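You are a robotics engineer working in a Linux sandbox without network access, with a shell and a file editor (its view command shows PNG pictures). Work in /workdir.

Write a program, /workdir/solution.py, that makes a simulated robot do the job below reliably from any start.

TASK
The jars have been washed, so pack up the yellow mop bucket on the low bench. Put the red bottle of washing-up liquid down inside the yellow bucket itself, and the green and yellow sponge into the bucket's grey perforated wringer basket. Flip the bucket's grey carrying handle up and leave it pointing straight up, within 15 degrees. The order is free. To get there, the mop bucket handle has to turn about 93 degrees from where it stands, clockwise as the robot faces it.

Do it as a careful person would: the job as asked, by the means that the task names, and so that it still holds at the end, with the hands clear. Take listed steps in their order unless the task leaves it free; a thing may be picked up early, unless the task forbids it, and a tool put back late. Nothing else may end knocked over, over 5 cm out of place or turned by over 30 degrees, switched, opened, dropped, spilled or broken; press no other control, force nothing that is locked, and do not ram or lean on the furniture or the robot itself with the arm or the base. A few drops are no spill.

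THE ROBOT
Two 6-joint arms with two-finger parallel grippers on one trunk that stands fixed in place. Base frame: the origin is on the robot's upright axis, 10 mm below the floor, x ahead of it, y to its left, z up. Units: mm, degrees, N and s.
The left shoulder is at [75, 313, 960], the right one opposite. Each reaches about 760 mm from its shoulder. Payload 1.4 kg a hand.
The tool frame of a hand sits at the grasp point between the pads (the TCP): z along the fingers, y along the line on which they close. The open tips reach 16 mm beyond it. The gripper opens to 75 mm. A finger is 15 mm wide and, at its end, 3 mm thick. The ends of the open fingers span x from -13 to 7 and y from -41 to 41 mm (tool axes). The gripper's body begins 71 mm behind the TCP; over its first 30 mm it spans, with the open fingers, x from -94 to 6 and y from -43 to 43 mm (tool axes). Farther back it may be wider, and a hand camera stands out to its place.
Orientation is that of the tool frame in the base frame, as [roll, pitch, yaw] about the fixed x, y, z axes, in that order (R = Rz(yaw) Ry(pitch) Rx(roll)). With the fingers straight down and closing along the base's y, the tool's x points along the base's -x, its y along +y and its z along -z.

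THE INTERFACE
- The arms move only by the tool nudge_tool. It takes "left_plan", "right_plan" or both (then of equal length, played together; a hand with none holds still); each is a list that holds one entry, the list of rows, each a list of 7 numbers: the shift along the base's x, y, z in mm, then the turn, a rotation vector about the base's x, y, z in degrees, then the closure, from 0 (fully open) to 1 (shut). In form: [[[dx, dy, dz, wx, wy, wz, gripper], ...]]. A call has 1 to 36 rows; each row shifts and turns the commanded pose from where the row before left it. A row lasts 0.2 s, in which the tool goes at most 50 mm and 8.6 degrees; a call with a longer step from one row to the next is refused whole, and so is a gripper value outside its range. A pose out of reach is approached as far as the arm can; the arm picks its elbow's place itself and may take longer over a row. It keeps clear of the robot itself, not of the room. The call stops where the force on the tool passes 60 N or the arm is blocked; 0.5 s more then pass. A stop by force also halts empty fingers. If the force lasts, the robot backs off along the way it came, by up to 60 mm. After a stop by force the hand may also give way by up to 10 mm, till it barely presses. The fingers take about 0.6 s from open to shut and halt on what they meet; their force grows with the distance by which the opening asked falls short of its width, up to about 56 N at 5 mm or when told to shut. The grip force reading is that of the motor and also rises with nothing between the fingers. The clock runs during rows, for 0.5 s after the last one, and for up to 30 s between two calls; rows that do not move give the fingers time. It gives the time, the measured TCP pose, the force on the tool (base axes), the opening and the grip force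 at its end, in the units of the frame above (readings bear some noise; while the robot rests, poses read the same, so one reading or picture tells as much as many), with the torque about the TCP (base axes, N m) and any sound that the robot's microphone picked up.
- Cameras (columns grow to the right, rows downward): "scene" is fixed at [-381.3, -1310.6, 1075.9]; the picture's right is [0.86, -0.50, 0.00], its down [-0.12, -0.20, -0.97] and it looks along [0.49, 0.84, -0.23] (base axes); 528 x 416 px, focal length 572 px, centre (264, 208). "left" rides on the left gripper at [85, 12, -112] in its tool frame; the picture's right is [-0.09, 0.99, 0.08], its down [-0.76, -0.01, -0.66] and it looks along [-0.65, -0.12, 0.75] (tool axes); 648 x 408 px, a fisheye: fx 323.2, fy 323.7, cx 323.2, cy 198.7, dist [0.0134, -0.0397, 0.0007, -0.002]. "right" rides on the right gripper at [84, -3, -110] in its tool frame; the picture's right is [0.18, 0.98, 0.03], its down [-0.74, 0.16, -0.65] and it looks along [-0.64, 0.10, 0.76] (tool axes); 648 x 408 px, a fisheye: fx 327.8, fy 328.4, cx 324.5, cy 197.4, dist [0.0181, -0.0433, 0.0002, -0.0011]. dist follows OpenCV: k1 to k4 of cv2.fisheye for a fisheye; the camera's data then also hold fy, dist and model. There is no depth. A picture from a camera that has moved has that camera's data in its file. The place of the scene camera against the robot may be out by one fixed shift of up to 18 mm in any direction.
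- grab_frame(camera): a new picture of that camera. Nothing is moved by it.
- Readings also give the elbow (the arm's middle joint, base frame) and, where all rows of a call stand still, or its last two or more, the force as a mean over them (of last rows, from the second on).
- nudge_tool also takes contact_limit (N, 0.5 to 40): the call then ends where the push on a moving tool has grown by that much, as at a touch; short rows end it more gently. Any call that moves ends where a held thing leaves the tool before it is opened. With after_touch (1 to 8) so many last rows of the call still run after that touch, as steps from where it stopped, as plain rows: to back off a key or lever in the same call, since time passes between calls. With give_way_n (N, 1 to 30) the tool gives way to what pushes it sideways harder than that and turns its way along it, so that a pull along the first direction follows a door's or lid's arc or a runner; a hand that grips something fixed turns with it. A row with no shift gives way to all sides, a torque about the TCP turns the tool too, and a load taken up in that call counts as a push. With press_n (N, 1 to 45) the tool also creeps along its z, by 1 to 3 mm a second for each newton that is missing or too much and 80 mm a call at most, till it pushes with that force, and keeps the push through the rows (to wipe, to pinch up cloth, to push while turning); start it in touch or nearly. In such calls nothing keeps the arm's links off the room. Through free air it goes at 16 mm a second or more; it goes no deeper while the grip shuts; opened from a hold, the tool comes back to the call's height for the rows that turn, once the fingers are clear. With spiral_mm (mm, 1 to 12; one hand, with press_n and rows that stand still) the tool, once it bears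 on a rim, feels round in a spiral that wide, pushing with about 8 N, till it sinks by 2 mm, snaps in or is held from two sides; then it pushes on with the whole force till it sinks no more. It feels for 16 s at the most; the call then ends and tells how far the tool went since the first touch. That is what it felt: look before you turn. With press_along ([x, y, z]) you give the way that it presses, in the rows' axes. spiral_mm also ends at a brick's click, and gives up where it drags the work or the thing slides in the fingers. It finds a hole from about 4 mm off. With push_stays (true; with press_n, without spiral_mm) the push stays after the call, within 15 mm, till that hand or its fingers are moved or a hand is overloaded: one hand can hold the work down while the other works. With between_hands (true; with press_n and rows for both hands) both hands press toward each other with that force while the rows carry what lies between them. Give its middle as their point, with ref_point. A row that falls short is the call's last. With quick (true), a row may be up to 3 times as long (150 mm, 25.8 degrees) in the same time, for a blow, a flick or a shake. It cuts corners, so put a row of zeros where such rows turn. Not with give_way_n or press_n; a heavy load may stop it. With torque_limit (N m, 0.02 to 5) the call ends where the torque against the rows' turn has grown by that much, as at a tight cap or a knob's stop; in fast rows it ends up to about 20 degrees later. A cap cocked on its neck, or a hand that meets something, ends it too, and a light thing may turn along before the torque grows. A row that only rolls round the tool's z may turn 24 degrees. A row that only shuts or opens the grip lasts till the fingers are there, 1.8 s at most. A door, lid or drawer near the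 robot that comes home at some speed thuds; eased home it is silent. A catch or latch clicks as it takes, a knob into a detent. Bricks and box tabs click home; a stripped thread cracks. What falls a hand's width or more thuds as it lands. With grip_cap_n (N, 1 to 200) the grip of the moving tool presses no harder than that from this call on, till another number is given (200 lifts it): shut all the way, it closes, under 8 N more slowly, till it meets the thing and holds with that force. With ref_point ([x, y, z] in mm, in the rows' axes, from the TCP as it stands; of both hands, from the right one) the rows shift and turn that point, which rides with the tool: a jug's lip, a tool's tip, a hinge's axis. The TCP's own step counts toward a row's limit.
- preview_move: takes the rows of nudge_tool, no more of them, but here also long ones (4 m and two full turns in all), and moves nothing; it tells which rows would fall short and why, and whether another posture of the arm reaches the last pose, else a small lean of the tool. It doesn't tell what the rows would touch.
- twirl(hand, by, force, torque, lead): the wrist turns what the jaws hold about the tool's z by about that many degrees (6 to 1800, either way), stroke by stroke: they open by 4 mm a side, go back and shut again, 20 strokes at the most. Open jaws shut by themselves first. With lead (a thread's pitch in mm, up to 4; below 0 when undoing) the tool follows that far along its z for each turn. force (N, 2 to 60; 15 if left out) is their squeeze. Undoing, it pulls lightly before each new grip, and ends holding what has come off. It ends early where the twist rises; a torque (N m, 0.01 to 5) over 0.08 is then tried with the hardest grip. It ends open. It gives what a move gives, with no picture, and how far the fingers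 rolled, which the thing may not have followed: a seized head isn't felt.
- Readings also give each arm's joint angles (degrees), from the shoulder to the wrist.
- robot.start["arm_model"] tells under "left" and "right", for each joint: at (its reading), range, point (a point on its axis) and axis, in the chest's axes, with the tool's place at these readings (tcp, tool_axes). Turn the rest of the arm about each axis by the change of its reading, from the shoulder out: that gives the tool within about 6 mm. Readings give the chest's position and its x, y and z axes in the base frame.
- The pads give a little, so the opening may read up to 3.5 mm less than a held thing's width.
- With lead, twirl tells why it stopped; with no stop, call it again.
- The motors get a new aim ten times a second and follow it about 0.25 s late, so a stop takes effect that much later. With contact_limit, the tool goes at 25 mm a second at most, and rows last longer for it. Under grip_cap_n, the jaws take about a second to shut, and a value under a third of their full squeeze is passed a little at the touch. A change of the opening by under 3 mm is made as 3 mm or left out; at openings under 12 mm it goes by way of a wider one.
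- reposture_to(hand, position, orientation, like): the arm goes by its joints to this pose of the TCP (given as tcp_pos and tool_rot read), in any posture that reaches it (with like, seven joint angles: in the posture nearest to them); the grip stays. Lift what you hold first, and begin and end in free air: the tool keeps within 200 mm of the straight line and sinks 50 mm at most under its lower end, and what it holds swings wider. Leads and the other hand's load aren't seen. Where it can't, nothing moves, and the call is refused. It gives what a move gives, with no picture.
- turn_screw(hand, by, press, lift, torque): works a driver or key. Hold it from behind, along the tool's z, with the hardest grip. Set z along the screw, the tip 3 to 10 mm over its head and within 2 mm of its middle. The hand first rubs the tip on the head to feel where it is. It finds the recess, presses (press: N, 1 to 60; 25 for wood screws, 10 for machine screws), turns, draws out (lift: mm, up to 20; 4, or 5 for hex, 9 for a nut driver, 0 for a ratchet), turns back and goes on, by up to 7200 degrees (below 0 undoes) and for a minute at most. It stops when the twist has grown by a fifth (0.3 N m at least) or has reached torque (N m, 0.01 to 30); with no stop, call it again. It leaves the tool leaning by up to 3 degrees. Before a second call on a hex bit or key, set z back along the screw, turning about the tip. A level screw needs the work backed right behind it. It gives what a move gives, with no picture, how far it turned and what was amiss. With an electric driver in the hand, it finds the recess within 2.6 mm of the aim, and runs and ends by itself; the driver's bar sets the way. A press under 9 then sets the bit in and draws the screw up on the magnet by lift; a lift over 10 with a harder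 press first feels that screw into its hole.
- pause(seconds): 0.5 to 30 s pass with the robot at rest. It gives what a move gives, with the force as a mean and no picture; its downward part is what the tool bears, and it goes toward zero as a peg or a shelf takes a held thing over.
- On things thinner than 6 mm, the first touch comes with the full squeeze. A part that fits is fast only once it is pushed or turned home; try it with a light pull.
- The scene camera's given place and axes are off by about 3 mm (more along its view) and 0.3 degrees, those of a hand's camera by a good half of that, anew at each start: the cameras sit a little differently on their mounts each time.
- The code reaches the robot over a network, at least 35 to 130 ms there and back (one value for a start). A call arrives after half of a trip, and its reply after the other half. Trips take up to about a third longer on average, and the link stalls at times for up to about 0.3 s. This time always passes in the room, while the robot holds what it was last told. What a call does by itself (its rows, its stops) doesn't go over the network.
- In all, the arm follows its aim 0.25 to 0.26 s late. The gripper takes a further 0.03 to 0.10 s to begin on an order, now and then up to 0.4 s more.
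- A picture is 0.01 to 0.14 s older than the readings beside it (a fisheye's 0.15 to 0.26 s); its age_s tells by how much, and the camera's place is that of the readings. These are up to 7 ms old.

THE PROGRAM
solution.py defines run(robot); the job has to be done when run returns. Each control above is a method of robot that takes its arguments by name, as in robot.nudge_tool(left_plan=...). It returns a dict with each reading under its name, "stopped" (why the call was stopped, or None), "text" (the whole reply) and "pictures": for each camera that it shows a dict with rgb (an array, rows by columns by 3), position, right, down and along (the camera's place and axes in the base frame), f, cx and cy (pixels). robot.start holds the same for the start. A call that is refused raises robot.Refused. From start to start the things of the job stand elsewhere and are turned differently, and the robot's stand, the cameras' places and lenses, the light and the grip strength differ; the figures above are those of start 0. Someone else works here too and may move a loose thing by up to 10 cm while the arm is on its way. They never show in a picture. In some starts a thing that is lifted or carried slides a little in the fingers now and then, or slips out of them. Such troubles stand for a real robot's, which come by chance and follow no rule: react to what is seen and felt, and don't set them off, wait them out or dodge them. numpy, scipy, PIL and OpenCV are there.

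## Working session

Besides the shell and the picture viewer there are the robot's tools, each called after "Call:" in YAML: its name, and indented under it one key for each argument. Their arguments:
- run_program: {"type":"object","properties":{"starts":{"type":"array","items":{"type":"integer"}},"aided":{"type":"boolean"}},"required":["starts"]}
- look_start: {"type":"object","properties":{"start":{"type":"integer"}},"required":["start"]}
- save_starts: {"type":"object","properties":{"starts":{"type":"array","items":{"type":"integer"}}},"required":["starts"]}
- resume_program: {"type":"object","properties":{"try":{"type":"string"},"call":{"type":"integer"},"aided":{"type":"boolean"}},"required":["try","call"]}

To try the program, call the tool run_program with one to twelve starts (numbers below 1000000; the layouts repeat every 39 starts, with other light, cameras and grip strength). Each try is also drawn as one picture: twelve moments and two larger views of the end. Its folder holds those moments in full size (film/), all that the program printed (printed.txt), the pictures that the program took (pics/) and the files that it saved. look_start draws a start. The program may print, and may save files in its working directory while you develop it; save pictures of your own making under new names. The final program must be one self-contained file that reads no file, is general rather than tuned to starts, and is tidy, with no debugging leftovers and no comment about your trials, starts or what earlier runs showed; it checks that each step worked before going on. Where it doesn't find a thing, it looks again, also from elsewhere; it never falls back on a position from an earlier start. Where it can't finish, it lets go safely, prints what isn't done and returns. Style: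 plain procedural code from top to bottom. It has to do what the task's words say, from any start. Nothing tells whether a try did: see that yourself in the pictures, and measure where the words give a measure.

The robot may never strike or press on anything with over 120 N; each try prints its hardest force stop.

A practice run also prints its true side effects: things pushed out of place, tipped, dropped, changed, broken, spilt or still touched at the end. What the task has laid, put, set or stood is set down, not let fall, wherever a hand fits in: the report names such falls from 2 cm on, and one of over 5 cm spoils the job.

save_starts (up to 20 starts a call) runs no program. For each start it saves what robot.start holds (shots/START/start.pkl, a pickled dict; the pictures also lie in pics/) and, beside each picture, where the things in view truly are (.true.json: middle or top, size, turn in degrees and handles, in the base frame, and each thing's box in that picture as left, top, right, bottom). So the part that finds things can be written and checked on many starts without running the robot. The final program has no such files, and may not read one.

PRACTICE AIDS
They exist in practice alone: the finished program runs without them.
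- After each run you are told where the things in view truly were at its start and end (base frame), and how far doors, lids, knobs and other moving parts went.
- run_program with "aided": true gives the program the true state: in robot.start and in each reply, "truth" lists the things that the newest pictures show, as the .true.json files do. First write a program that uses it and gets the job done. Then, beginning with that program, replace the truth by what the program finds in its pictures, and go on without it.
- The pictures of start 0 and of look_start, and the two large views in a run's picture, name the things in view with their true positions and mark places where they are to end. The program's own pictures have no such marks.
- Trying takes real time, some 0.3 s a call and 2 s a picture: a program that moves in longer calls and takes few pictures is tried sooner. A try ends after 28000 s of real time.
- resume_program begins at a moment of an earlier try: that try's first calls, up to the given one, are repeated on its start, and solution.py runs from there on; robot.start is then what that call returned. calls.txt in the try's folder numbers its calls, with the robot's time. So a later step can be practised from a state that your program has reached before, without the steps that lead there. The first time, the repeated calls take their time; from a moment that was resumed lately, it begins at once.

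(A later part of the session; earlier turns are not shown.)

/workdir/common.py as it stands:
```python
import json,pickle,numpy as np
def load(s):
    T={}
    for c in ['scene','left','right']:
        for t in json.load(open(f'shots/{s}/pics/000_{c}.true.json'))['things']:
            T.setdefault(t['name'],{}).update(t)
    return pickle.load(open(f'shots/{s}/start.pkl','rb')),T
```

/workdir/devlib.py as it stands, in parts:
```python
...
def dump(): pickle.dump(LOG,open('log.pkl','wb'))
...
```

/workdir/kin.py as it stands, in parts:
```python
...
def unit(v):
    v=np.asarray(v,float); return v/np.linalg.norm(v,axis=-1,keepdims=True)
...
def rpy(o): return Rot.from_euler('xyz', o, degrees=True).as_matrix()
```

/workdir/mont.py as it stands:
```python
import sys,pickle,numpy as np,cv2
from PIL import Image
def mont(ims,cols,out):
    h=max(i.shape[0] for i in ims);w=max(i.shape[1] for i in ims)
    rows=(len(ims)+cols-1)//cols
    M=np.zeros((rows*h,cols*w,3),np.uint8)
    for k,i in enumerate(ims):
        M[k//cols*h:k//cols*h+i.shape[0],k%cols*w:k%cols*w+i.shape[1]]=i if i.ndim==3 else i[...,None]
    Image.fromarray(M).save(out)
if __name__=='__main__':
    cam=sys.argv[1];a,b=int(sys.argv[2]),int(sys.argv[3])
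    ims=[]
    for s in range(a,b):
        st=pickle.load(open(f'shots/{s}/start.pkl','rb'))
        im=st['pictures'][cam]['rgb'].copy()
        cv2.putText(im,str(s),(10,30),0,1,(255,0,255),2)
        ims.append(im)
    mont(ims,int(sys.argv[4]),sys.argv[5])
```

View /workdir/v/a.png

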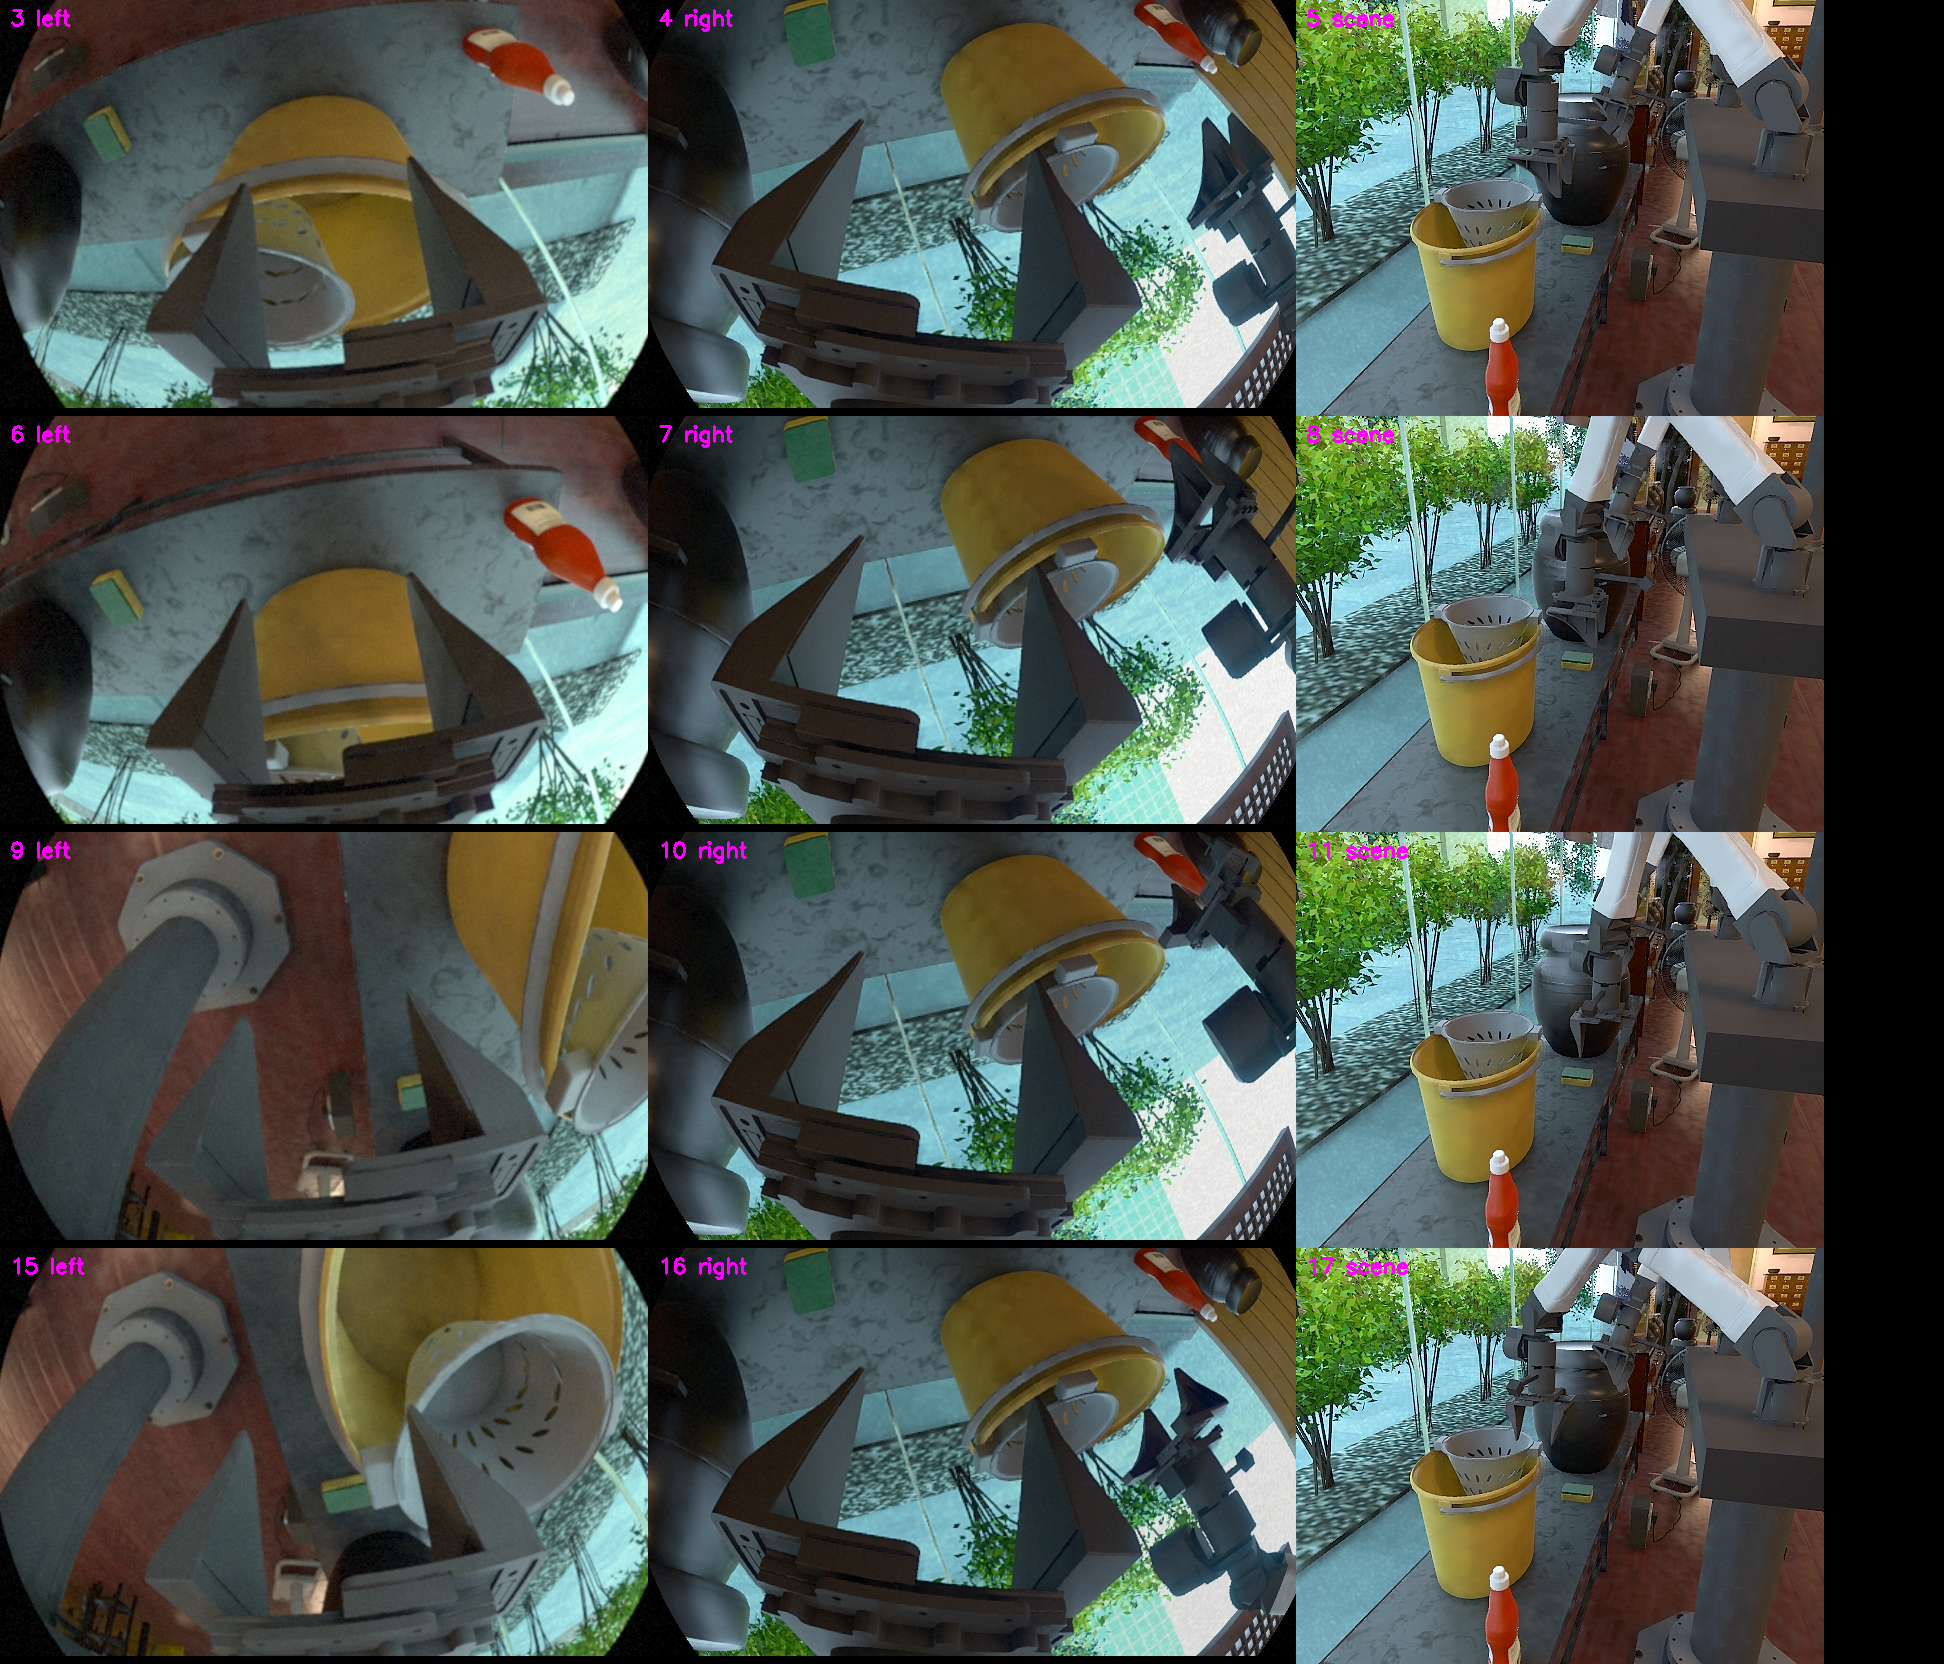

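```bash
cd /workdir; python3 - <<'E'
import pickle,cv2,numpy as np
from mont import mont
L=pickle.load(open('runs/005_start33/log.pkl','rb'))
ims=[]
for i,box in [(5,(100,160,270,300)),(9,(400,0,648,260)),(7,(290,60,540,260)),(8,(220,60,380,240)),(16,(450,100,648,330)),(11,(230,60,370,240))]:
    im=L[i]['pic']['rgb']
    im=im[box[1]:box[3],box[0]:box[2]]
    im=(255*(im/255.)**0.55).astype(np.uint8)
    k=min(620/im.shape[1],620/im.shape[0])
    ims.append(cv2.resize(im,None,fx=k,fy=k,interpolation=cv2.INTER_CUBIC))
mont(ims,3,'v/c.png')
E
```

```text
(no output)
```

View /workdir/v/c.png

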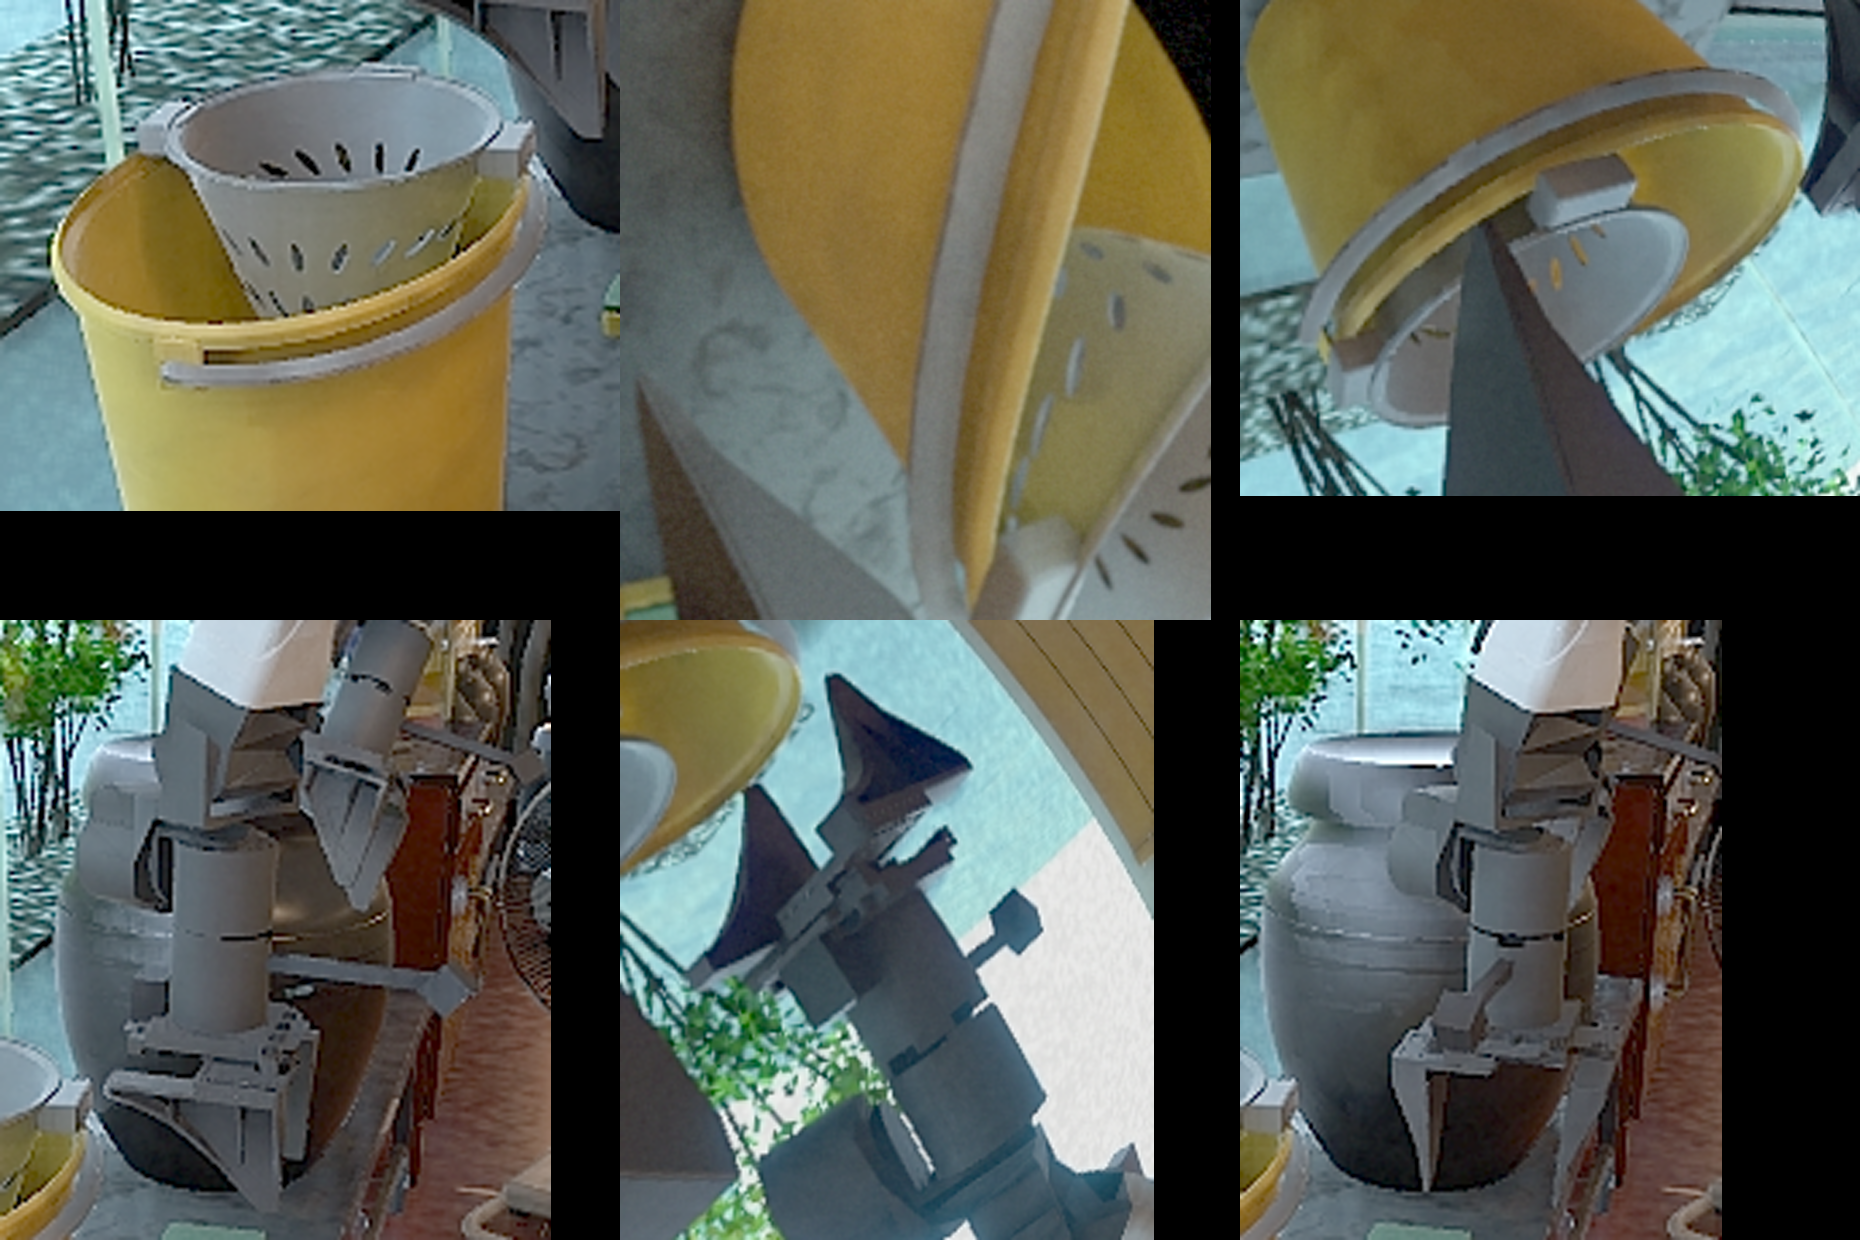

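```bash
cd /workdir; cat > vis0.py <<'E'
import numpy as np, cv2
from scipy.ndimage import map_coordinates
from kin import *
def axes(pic):
    M=np.column_stack([pic['right'],pic['down'],pic['along']]);u,_,v=np.linalg.svd(M);return u@v
def proj(pic,P):
    """camera-frame points -> pixels"""
    r=np.hypot(P[...,0],P[...,1])+1e-9
    if 'dist' in pic:
        t=np.minimum(np.arctan2(r,P[...,2]),1.45);k=pic['dist']
        s=t*(1+k[0]*t**2+k[1]*t**4+k[2]*t**6+k[3]*t**8)/r
    else: s=1/np.maximum(P[...,2],1)
    return np.stack([pic['cx']+pic['f']*s*P[...,0],pic['cy']+pic.get('fy',pic['f'])*s*P[...,1]],-1)
def yellow(rgb):
    f=cv2.GaussianBlur(rgb.astype(np.float32),(0,0),0.6);r,g,b=f[...,0],f[...,1],f[...,2]
    return np.clip((np.minimum(r,1.3*g)-b-np.maximum(0,g-1.15*r)*2-np.maximum(0,r-1.5*g))/(np.maximum(r,g)+12),0,0.6)/0.6
SH=dict(ra=178,rb=128,rz=264,rw=5,rh=6,ba=148,bb=105,bz=4,bw=4,wa=174,wb=124,kx=64.5,kr=98,kz=286,kw=4,kh=4,ha=193,hb=143,hw=7,hh=5,hz=246,n=2.0,hn=2.0)
def ring(a,b,z,cx=0,N=48,n=2,t=None):
    t=np.linspace(0,2*np.pi,N+1) if t is None else t
    c,s=np.cos(t),np.sin(t);k=(abs(c)**n+abs(s)**n)**(-1/n)
    return np.column_stack([cx+a*c*k,b*s*k,np.full(len(t),float(z))])
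def hpose(P,S,ang):
    return P@Rot.from_euler('x',ang-90,degrees=True).as_matrix().T+[0,0,S['hz']]
def tube(C,w,h,eye,up=np.array([0,0,1.])):
    T=unit(np.gradient(C,axis=0));O=np.cross(T,up)
    n=unit(np.cross(T,C-eye));a=(n*O).sum(1)*w;b=(n@up)*h;m=np.hypot(a,b)
    off=(O*(a*w/m)[:,None]+up*(b*h/m)[:,None])
    return np.vstack([C+off,C-off]),np.vstack([n,-n])
def contours(S,eye,ang=93):
    out=[tube(ring(S['ra'],S['rb'],S['rz'],N=120,n=S['n']),S['rw'],S['rh'],eye),
         tube(ring(S['ba'],S['bb'],S['bz'],N=60,n=S['n']),S['bw'],S['bw'],eye),
         tube(ring(S['kr'],S['kr'],S['kz'],S['kx'],N=70),S['kw'],S['kh'],eye),
         tube(hpose(ring(S['ha'],S['hb'],0,t=np.linspace(np.pi,2*np.pi,60),n=S['hn']),S,ang),S['hw'],S['hh'],eye,Rot.from_euler('x',ang-90,degrees=True).apply([0,0,1.]))]
    A=ring(S['ba']+S['bw'],S['bb']+S['bw'],S['bz'],N=720,n=S['n']);B=ring(S['wa'],S['wb'],258,N=720,n=S['n'])
    n=unit(np.cross(np.gradient(A+B,axis=0),B-A));f=(n*((A+B)/2-eye)).sum(1)
    for sg in (1,-1):
        i=np.nonzero((sg*f[:-1]>0)&(sg*f[1:]<=0))[0];i=i[0] if len(i) else 0
        u=np.linspace(.05,.85,14)[:,None];out.append((A[i]+u*(B[i]-A[i]),np.tile(n[i],(14,1))))
    return np.vstack([o[0] for o in out]),np.vstack([o[1] for o in out]),np.concatenate([[min(k,4)]*len(o[0]) for k,o in enumerate(out)])
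def mesh(S,ang=93):
    Q=[];Lb=[]
    def strip(A,B,l):
        Q.append(np.stack([A[:-1],A[1:],B[1:],B[:-1]],1));Lb.extend([l]*(len(A)-1))
    def tb(f,w,h,l):
        u=np.linspace(0,2*np.pi,7);R=[f(w*np.cos(v),h*np.sin(v)*1.1) for v in u]
        for a,b in zip(R,R[1:]):strip(a,b,l)
    W=[ring(S['ba']+S['bw']+(S['wa']-S['ba']-S['bw'])*u,S['bb']+S['bw']+(S['wb']-S['bb']-S['bw'])*u,258*u,n=S['n']) for u in np.linspace(0,1,7)]
    strip(W[0]*0,W[0],2)
    for a,b in zip(W,W[1:]):strip(a,b,2)
    tb(lambda d,z:ring(S['ra']+d,S['rb']+d,S['rz']+z,n=S['n']),S['rw'],S['rh'],1)
    tb(lambda d,z:ring(S['kr']+d,S['kr']+d,S['kz']+z,S['kx']),S['kw'],S['kh'],3)
    K=[ring(58+38*u,58+38*u,155+128*u,S['kx']) for u in np.linspace(0,1,4)]
    strip(ring(0,0,155,S['kx']),K[0],5)
    for a,b in zip(K,K[1:]):strip(a,b,5)
    tb(lambda d,z:hpose(ring(S['ha']+d,S['hb']+d,z,t=np.linspace(np.pi,2*np.pi,25),n=S['hn']),S,ang),S['hw'],S['hh'],4)
    return np.vstack(Q),np.array(Lb)
def render(pic,R,t,M):
    Q,Lb=M;P=Q@R.T+t;U=np.round(proj(pic,P)*16).astype(np.int32);im=np.zeros(pic['rgb'].shape[:2],np.uint8)
    for i in np.argsort(-np.linalg.norm(P.mean(1),axis=1)):cv2.fillConvexPoly(im,U[i],int(Lb[i]),8,4)
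    return im
def samp(im,U,order=1): return map_coordinates(im,[U[...,1],U[...,0]],order=order,mode='nearest')
def match(pic,Y,R,t,S,M,rng,hide=None,ang=93):
    eye=-R.T@t;P,N,K=contours(S,eye,ang);lab=render(pic,R,t,M)
    U=proj(pic,P@R.T+t);n=unit(proj(pic,(P+N)@R.T+t)-U)
    li=samp(lab,U-1.2*n,0);lo=samp(lab,U+2.2*n,0);lo2=samp(lab,U+4*n,0)
    own=np.array([1,2,3,4,2])[K];isy=lambda l:(l==1)|(l==2)
    good=(li==own)&(isy(own)!=isy(lo))&(isy(lo)==isy(lo2))
    h,w=lab.shape;good&=(U[:,0]>4)&(U[:,0]<w-5)&(U[:,1]>4)&(U[:,1]<h-5)
    if hide is not None: good&=samp(hide,U,0)==0
    s=np.arange(-rng-1.5,rng+1.51,.25);V=samp(Y,U[:,None]+s[None,:,None]*n[:,None])*np.where(isy(own),1,-1)[:,None]
    k=np.exp(-np.arange(-6,7)**2/18.)*np.arange(-6,7);k/=k[k>0].sum()
    G=-np.lib.stride_tricks.sliding_window_view(V,13,axis=1)@k;ss=s[6:-6]
    j=(G*np.exp(-.5*(ss/rng)**2)).argmax(1);g=G[np.arange(len(j)),j]
    found=good&(g>.1)
    return found,U+ss[j][:,None]*n,n,good,K
def fit(pic,R,t,S,hide=None,sched=(25,18,12,8,5,3,3),Y=None):
    Y=yellow(pic['rgb']) if Y is None else Y;M=mesh(S)
    R0,e0=R,-R.T@t;x=np.zeros(6)
    def pose(x):
        R=Rot.from_rotvec(x[:3],degrees=True).as_matrix()@R0;return R,-R@(e0+x[3:])
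    sig=np.array([4]*3+[12]*3) if 'dist' in pic else np.array([.3]*3+[12]*3)
    for rng in sched:
        R,t=pose(x);f,Z,n,good,K=match(pic,Y,R,t,S,M,rng,hide);P=contours(S,-R.T@t)[0][f]
        res=lambda x:((proj(pic,P@pose(x)[0].T+pose(x)[1])-Z[f])*n[f]).sum(1)
        sc=max(rng/4,.7)
        for _ in range(4):
            r=res(x);J=np.column_stack([(res(x+1e-3*e)-r)/1e-3 for e in np.eye(6)]);w=1/(1+(r/sc)**2)/(2*sc)**2
            x=x-np.linalg.solve(J.T@(J*w[:,None])+np.diag(sig**-2.),J.T@(w*r)+x/sig**2)
    return (*pose(x),dict(x=x,n=int(good.sum()),inl=int((abs(res(x))<1.2).sum()),Z=Z[f],r=res(x),K=K[f]))
def overlay(pic,R,t,S,info=None,k=3):
    im=(255*(pic['rgb']/255.)**0.6).astype(np.uint8);P,N,K=contours(S,-R.T@t);U=proj(pic,P@R.T+t)
    lo=np.maximum(U.min(0)-15,0).astype(int);hi=np.minimum(U.max(0)+15,im.shape[1::-1]).astype(int)
    k=620/max(hi-lo);im=cv2.resize(im[lo[1]:hi[1],lo[0]:hi[0]],None,fx=k,fy=k,interpolation=cv2.INTER_CUBIC)
    for u,c in zip(U,K):cv2.circle(im,tuple(((u-lo+.5)*k).astype(int)),1,[(255,0,0),(255,0,255),(0,0,255),(0,255,255),(255,0,255)][c],-1)
    if info:
        for u in info['Z']:cv2.circle(im,tuple(((u-lo+.5)*k).astype(int)),1,(0,255,0),-1)
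    return im
def truepose(T):
    H=T['mop bucket handle'];p=np.array(H['pivot']);d=np.array(H['handles'][0])-p;a=H['axis']
    yaw=np.angle(2*(a[0]+1j*a[1])+1j*(d[0]+1j*d[1])/143)
    return Rot.from_euler('z',yaw).as_matrix(),p-[0,0,246]
def campose(pic,Rb,pb):
    C=axes(pic);return C.T@Rb,C.T@(pb-pic['position'])
E
cat > f1.py <<'E'
from vis0 import *
from common import *
from mont import mont
np.set_printoptions(precision=1,suppress=True,linewidth=200)
ims=[]
for s in [1,2,7,12,18,24]:
    st,T=load(s);pic=st['pictures']['scene']
    R,t,info=fit(pic,*campose(pic,*truepose(T)),SH,sched=(10,8,5,3,3))
    print(s,info['x'],info['n'],info['inl']);ims.append(overlay(pic,R,t,SH,info))
mont(ims,3,'v/a.png')
E
time python3 f1.py
```

```text
1 [  0.   -0.   -0.1  -9.    5.8 -37.6] 279 117
2 [ -0.2  -0.1  -0.1   4.7 -14.1 -10.1] 135 101
7 [ -0.5   0.1   0.    9.    4.4 -16.6] 200 158
12 [ -0.    0.1   0.1  -1.7 -23.  -15.8] 165 105
18 [  0.2   0.1  -0.1  10.6   2.5 -17.6] 184 103
24 [  0.   -0.   -0.   -2.8  -0.5 -50. ] 220 114
real	0m2.105s
user	0m2.031s
sys	0m0.123s
```

View /workdir/v/a.png

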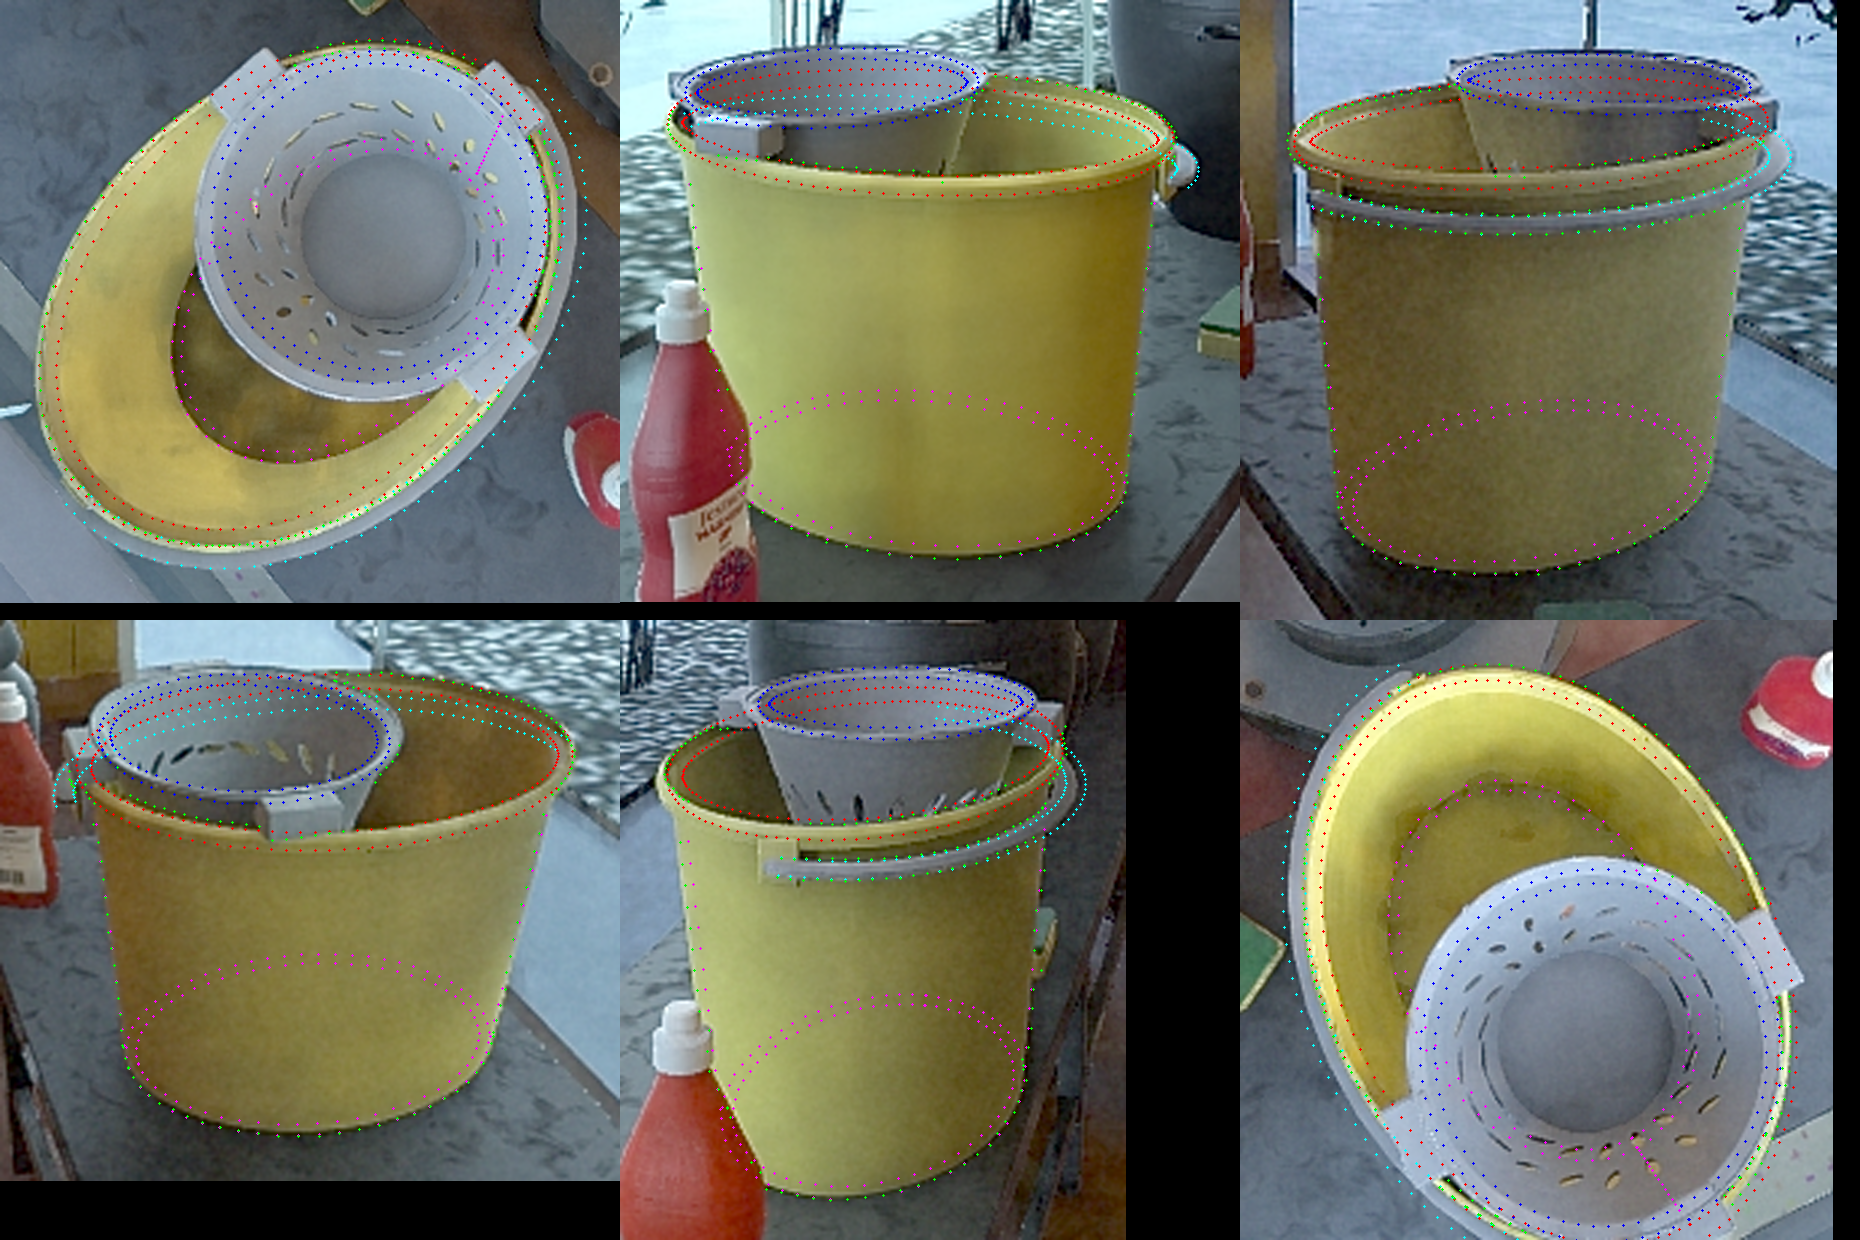

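```bash
cd /workdir; cat > f2.py <<'E'
from vis0 import *
from common import *
from mont import mont
from PIL import Image
import json
np.set_printoptions(precision=1,suppress=True,linewidth=200)
st,T=load(23);p0=st['pictures']['right']
p1=json.load(open('runs/003_start23/pics/029_right.json'));p1['rgb']=np.array(Image.open('runs/003_start23/pics/029_right.png').convert('RGB'))
L=pickle.load(open('runs/004_start18/log.pkl','rb'))
ims=[]
for pic in [p0,p1,L[6]['pic'],L[19]['pic']]:
    im=(255*(pic['rgb']/255.)**0.45).astype(np.uint8)[100:408,100:560]
    im=cv2.resize(im,None,fx=2,fy=2,interpolation=cv2.INTER_CUBIC)
    ims.append(im)
mont(ims,2,'v/a.png')
E
python3 f2.py
```

```text
(no output)
```

View /workdir/v/a.png

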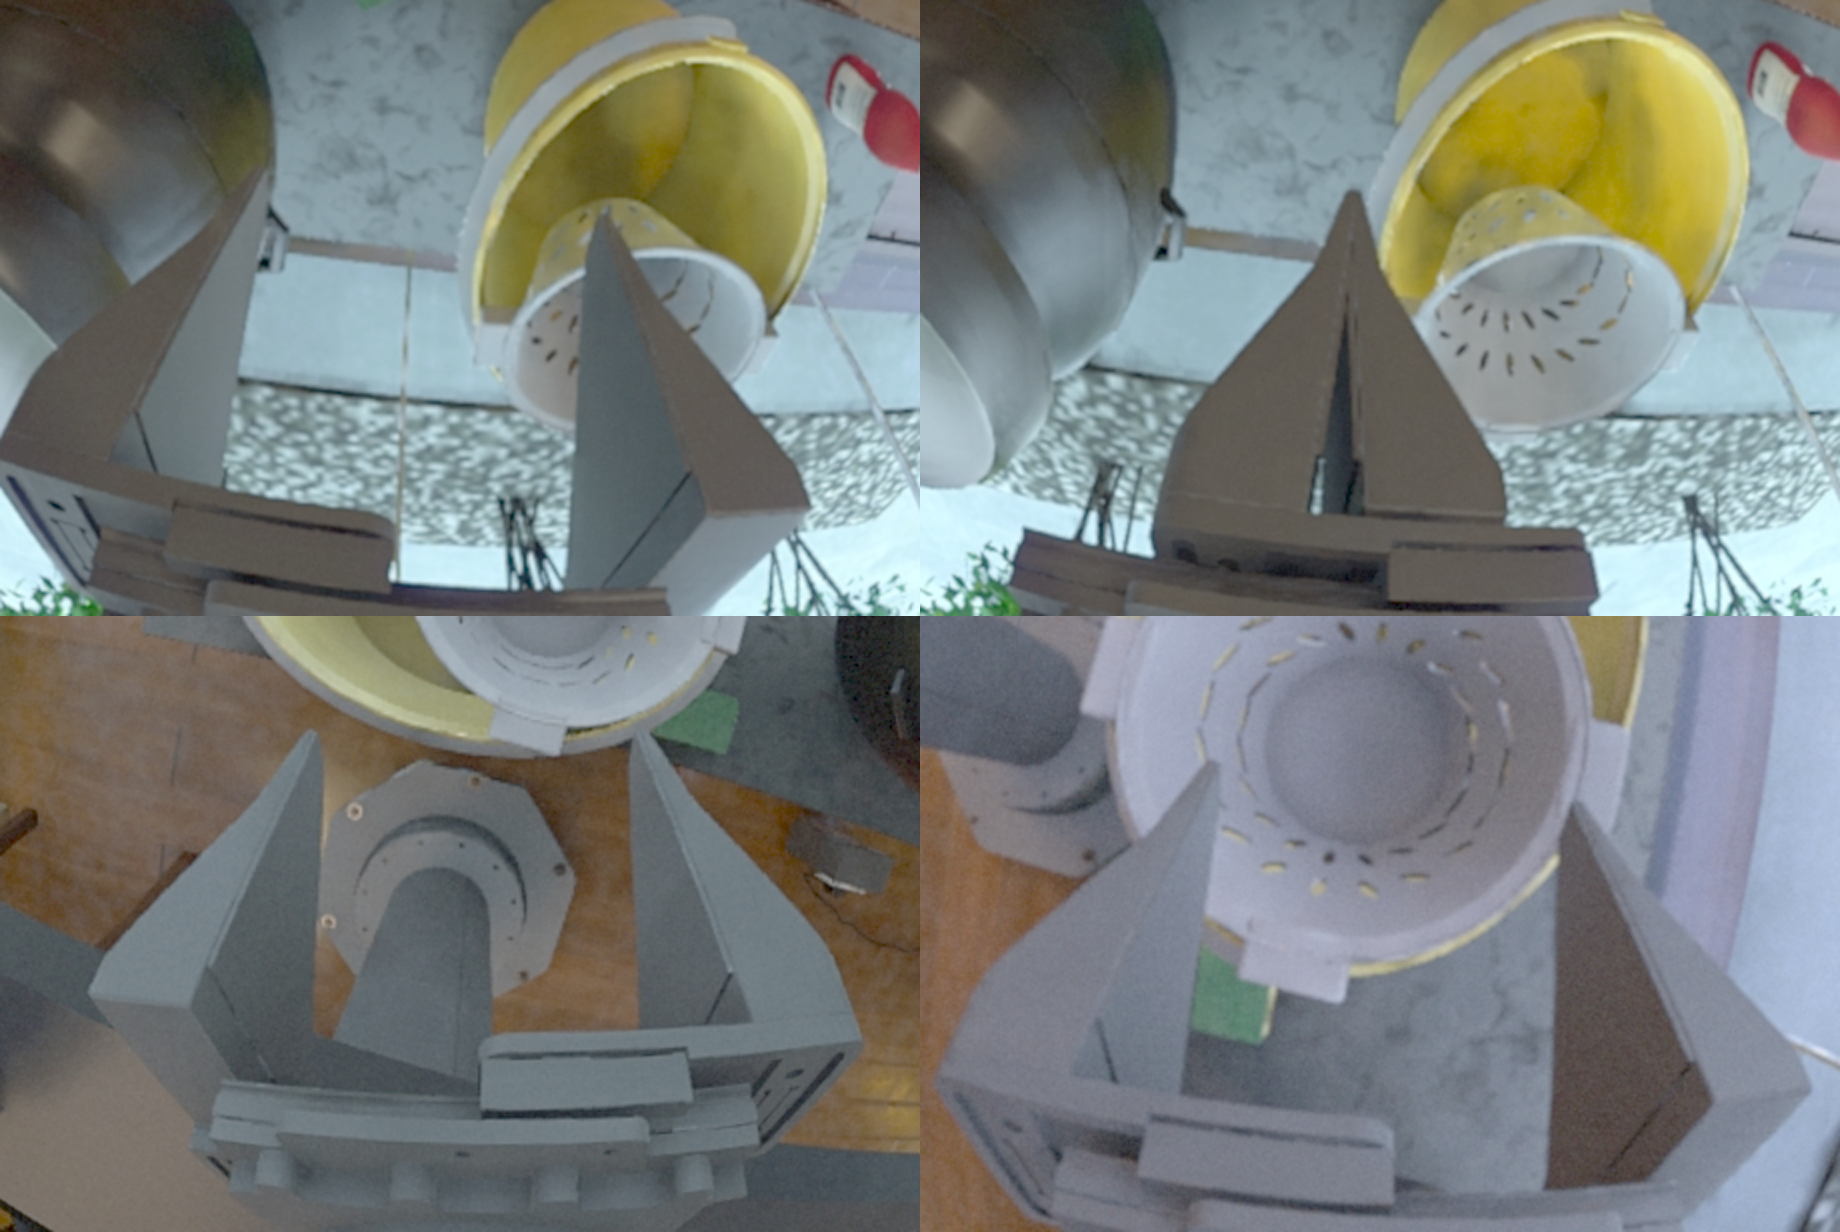

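```bash
cd /workdir; cat >> vis0.py <<'E'
def rays(pic,U):
    U=np.asarray(U,float);x=(U[...,0]-pic['cx'])/pic['f'];y=(U[...,1]-pic['cy'])/pic.get('fy',pic['f'])
    if 'dist' not in pic: return unit(np.stack([x,y,np.ones_like(x)],-1))
    d=np.hypot(x,y)+1e-9;k=pic['dist'];T=np.linspace(0,1.45,400);t=np.interp(d,T*(1+k[0]*T**2+k[1]*T**4+k[2]*T**6+k[3]*T**8),T)
    return np.stack([np.sin(t)*x/d,np.sin(t)*y/d,np.cos(t)],-1)
def mount(pic,read,h):
    R=rpy(read[h+'_tool_rot']);return R.T@axes(pic),R.T@(pic['position']-np.array(read[h+'_tcp_pos']))
def gmask(pic,mt,width):
    im=np.zeros(pic['rgb'].shape[:2],np.uint8)
    F=np.array([[-8,-1,17],[4,-1,18],[4,4,18],[9,-1,-72],[9,26,-72],[9,24,-52],[-96,-1,-72],[-96,-1,-55]],float)+[0,width/2,0]
    B=np.array([[x,y,z] for x in(-60,9) for y in np.linspace(-62,62,7) for z in(-69,-120)],float)
    for P in(F,F*[1,-1,1],B):
        cv2.fillConvexPoly(im,cv2.convexHull(proj(pic,(P-mt[1])@mt[0]).astype(np.int32)),1)
    return cv2.dilate(im,np.ones((7,7),np.uint8))
E
cat >> f2.py <<'E'
C,c=mount(p0,st,'right')
for name,a,b,sg in [('tipR',(604,210),(1356-920,190),1),('outer base R',(808,506),(1505-920,522),1),('outer knee R',(795,465),(1498-920,462),1),('inner R',(692,472),(1362-920,462),1),('inner base R',(706,515),(1363-920,515),1),('knee L',(33,378),(1190-920,412),-1),('innerL',(135,410),(1314-920,457),-1)]:
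    d0=C@rays(p0,(np.array(a)+.5)/2-.5+100);d1=C@rays(p0,(np.array(b)+.5)/2-.5+100)
    o0=c-[0,37.5*sg,0];s=np.linalg.lstsq(np.column_stack([d0,-d1]),c-o0,rcond=None)[0]
    print(name,o0+s[0]*d0,c+s[1]*d1)
C,c=mount(L[6]['pic'],L[6]['read'],'left')
for a in [(645,735),(632,745),(629,780),(633,850),(637,930),(638,1020),(735,972),(690,860)]:
    d=C@rays(L[6]['pic'],(np.array(a)-[0,616])/2+100);print(c+d*(37.5-c[1])/d[1])
for a in [(312,730),(320,745),(323,780),(320,850),(316,930),(313,1030),(205,968)]:
    d=C@rays(L[6]['pic'],(np.array(a)-[0,616])/2+100);print(c+d*(-37.5-c[1])/d[1])
E
python3 f2.py
cat > f3.py <<'E'
from vis0 import *
from common import *
from mont import mont
np.set_printoptions(precision=1,suppress=True,linewidth=200)
S=dict(SH);S.update(ra=176,rb=129,kr=104,kx=64.5,ha=193,rz=264)
D=[]
for s in range(40):
    st,T=load(s);pic=st['pictures']['scene']
    if s in(0,13,4):continue
    D.append(dict(name=f'{s}scene',pic=pic,hide=None,B=truepose(T)))
for run,s in [('004_start18',18),('004_start21',21),('005_start33',33)]:
    st,T=load(s)
    for i,l in enumerate(pickle.load(open(f'runs/{run}/log.pkl','rb'))):
        h=l['cam']
        if h=='scene' or (s==33 and h=='right' and i>2):continue
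        D.append(dict(name=f'{s}_{i}{h}',pic=l['pic'],hide=gmask(l['pic'],mount(l['pic'],l['read'],h),75),B=truepose(T),read=l['read'],h=h,s=s))
for d in D:
    d['Y']=yellow(d['pic']['rgb']);d['R0'],d['t0']=campose(d['pic'],*d['B'])
    d['R'],d['t'],d['info']=fit(d['pic'],d['R0'],d['t0'],S,d['hide'],Y=d['Y'],sched=(30,25,18,12,8,5,3) if d['hide'] is not None else (10,8,5,3))
    print(d['name'],d['info']['x'],d['info']['n'],d['info']['inl']) if 'scene' not in d['name'] else 0
pickle.dump((S,D),open('D.pkl','wb'))
E
time python3 f3.py
```

```text
tipR [ 6.8  0.5 12.4] [ 6.1  0.5 12. ]
outer base R [  6.   23.1 -62.8] [  5.3  23.1 -63.9]
outer knee R [  6.9  22.6 -55.2] [  7.   22.6 -54.9]
inner R [  6.3   3.4 -55.7] [  6.1   3.4 -56. ]
inner base R [  6.7   3.7 -63.7] [  6.2   3.7 -64.5]
knee L [  7.2 -20.6 -54.9] [  8.6 -20.7 -53.1]
innerL [  5.9  -3.1 -55.2] [  5.6  -3.1 -55.6]
[ 9.3 37.5  9.7]
[-0.  37.5 19.6]
[-9.  37.5 17.2]
[-19.2  37.5   2.4]
[-29.5  37.5 -14.4]
[-41.8  37.5 -31.8]
[ 14.3  37.5 -59. ]
[ 10.4  37.5 -31.9]
[ 11.5 -37.5   8.6]
[  5.  -37.5  12.3]
[ -3.2 -37.5   9.5]
[-14.2 -37.5  -3.3]
[-25.2 -37.5 -18.6]
[-38.6 -37.5 -37.4]
[ 16.3 -37.5 -60.7]
18_2left [  2.3   0.2  -1.6   7.6   5.4 -10.9] 85 54
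18_3left [  0.7  -0.6   1.5   6.4  -3.7 -17.5] 204 127
18_4left [ 0.4  0.8 -0.7  6.4  0.5 -1.9] 128 84
18_6left [ -0.1   0.3   0.9  16.4  -4.  -19.1] 133 96
18_7left [  0.1  -2.3  -2.7   9.8 -12.2  -1.1] 78 54
18_8left [ 1.6  1.3 -1.4  3.8  6.7 -8.2] 89 56
18_10left [ 0.8 -1.7 -1.3  9.6 -6.3 -6. ] 78 41
18_11left [-0.  -1.8 -1.7 14.2 -9.8 -2.4] 79 49
18_12left [ 0.6 -1.3 -2.2  9.2 -3.8 -3.7] 84 47
18_14left [  0.3   4.2   0.5   2.5 -15.8 -17.7] 155 96
18_15left [ -0.4  -3.3  -0.7   2.  -12.5 -10.7] 122 59
18_16left [  1.4   1.1   1.7  10.8  12.2 -11.2] 130 59
18_18right [  2.    0.3   1.9   2.9  -6.2 -21.1] 163 95
18_19right [ -1.8  -0.1  -0.3   7.3   0.6 -20.1] 186 73
18_20right [-0.7 -0.7  0.4 -4.1  6.1 -9.4] 188 107
18_22right [  1.2  -1.5  -1.   -6.5 -10.1 -19. ] 176 99
18_23right [  1.2   0.1   3.4   0.8  -6.7 -16.7] 155 90
18_24right [  1.   -2.3   1.2   4.4  -9.9 -20.4] 194 119
18_26right [  0.7  -0.3  -1.3   1.2   0.5 -19.6] 174 80
18_27right [ -0.5  -0.1   2.3  11.1   0.1 -11.5] 134 73
18_28right [  0.1  -1.3   0.6   6.3  -3.8 -15. ] 139 54
18_30right [  1.5  -1.7   2.4  -3.5  -5.3 -20.2] 182 89
18_31right [-0.9 -0.1  0.7  2.2 11.  -6. ] 222 90
18_32right [-1.1 -0.6  0.7  4.6  9.1 -0.4] 132 78
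21_2left [  1.5  -2.4  -0.2   3.7 -12.   -9. ] 86 56
21_3left [  1.5   1.4   2.3  -1.2  -3.7 -11.1] 96 60
21_4left [  2.6  -0.8   0.5   3.9  -6.1 -10.9] 72 45
21_6left [  0.6  -2.5   1.    0.5 -10.5 -12.2] 114 62
21_7left [ -0.   -2.1   0.1   1.4 -15.4 -11. ] 111 83
21_8left [  0.5   0.9   0.8  11.2  -2.5 -16.8] 121 81
21_10left [  0.8  -2.7   1.5  -3.1   1.3 -23.2] 127 88
21_11left [  2.3  -0.8   0.7   7.   -8.3 -19.7] 88 56
21_12left [  1.3   1.1   1.7   2.9  -4.1 -13.9] 102 62
21_14left [  2.5  -0.1   1.4   6.4  -1.6 -15.4] 75 47
21_15left [  1.5  -0.2   2.2   4.7 -16.4 -12.1] 153 96
21_16left [-0.   0.5  1.9  8.2  4.4 -6.1] 119 72
21_18right [  4.   -0.2   0.7   5.   -1.9 -15.4] 103 52
21_19right [ -0.3   1.2   2.8  -4.1   2.3 -13.8] 134 92
21_20right [  2.   -1.6   1.5  -6.9   9.9 -22.5] 129 73
21_22right [  1.7  -3.2   2.1   3.4  -5.4 -20.5] 148 84
21_23right [  2.   -1.1   3.1   8.9   3.6 -22.7] 175 82
21_24right [  1.2  -2.3   2.6   5.    2.2 -11. ] 139 72
21_26right [  1.3  -2.5   2.8   5.9   1.5 -13. ] 135 75
21_27right [  2.7  -2.3   0.8   3.4  -6.4 -19.7] 126 70
21_28right [  2.5   1.4   0.    4.6   1.5 -15.9] 87 49
21_30right [ -0.5  -0.2   3.    0.2   7.8 -11.8] 163 111
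21_31right [  0.5   0.8   3.    4.8   4.2 -13.5] 139 93
21_32right [-1.7  0.9  1.7 -7.5  3.1 -3.1] 130 81
33_0left [  3.6   0.1  -1.5   2.5  -3.9 -10.8] 140 105
33_1right [ -5.7   0.9  -1.9   1.8   9.5 -11. ] 215 152
33_3left [  3.2  -1.    0.3  10.3  -3.5 -18.2] 104 76
33_6left [  3.6   0.2  -0.7   1.3  -0.8 -15.8] 38 38
33_9left [  0.6  -2.2  -2.4   7.2   3.6 -15.4] 91 55
33_12left [ 1.1  1.3 -4.2 -0.4 14.3 -9.3] 65 42
33_15left [ -0.2  -0.6  -3.6   7.7   4.2 -10.9] 79 53
real	0m7.179s
user	0m6.710s
sys	0m0.602s
```

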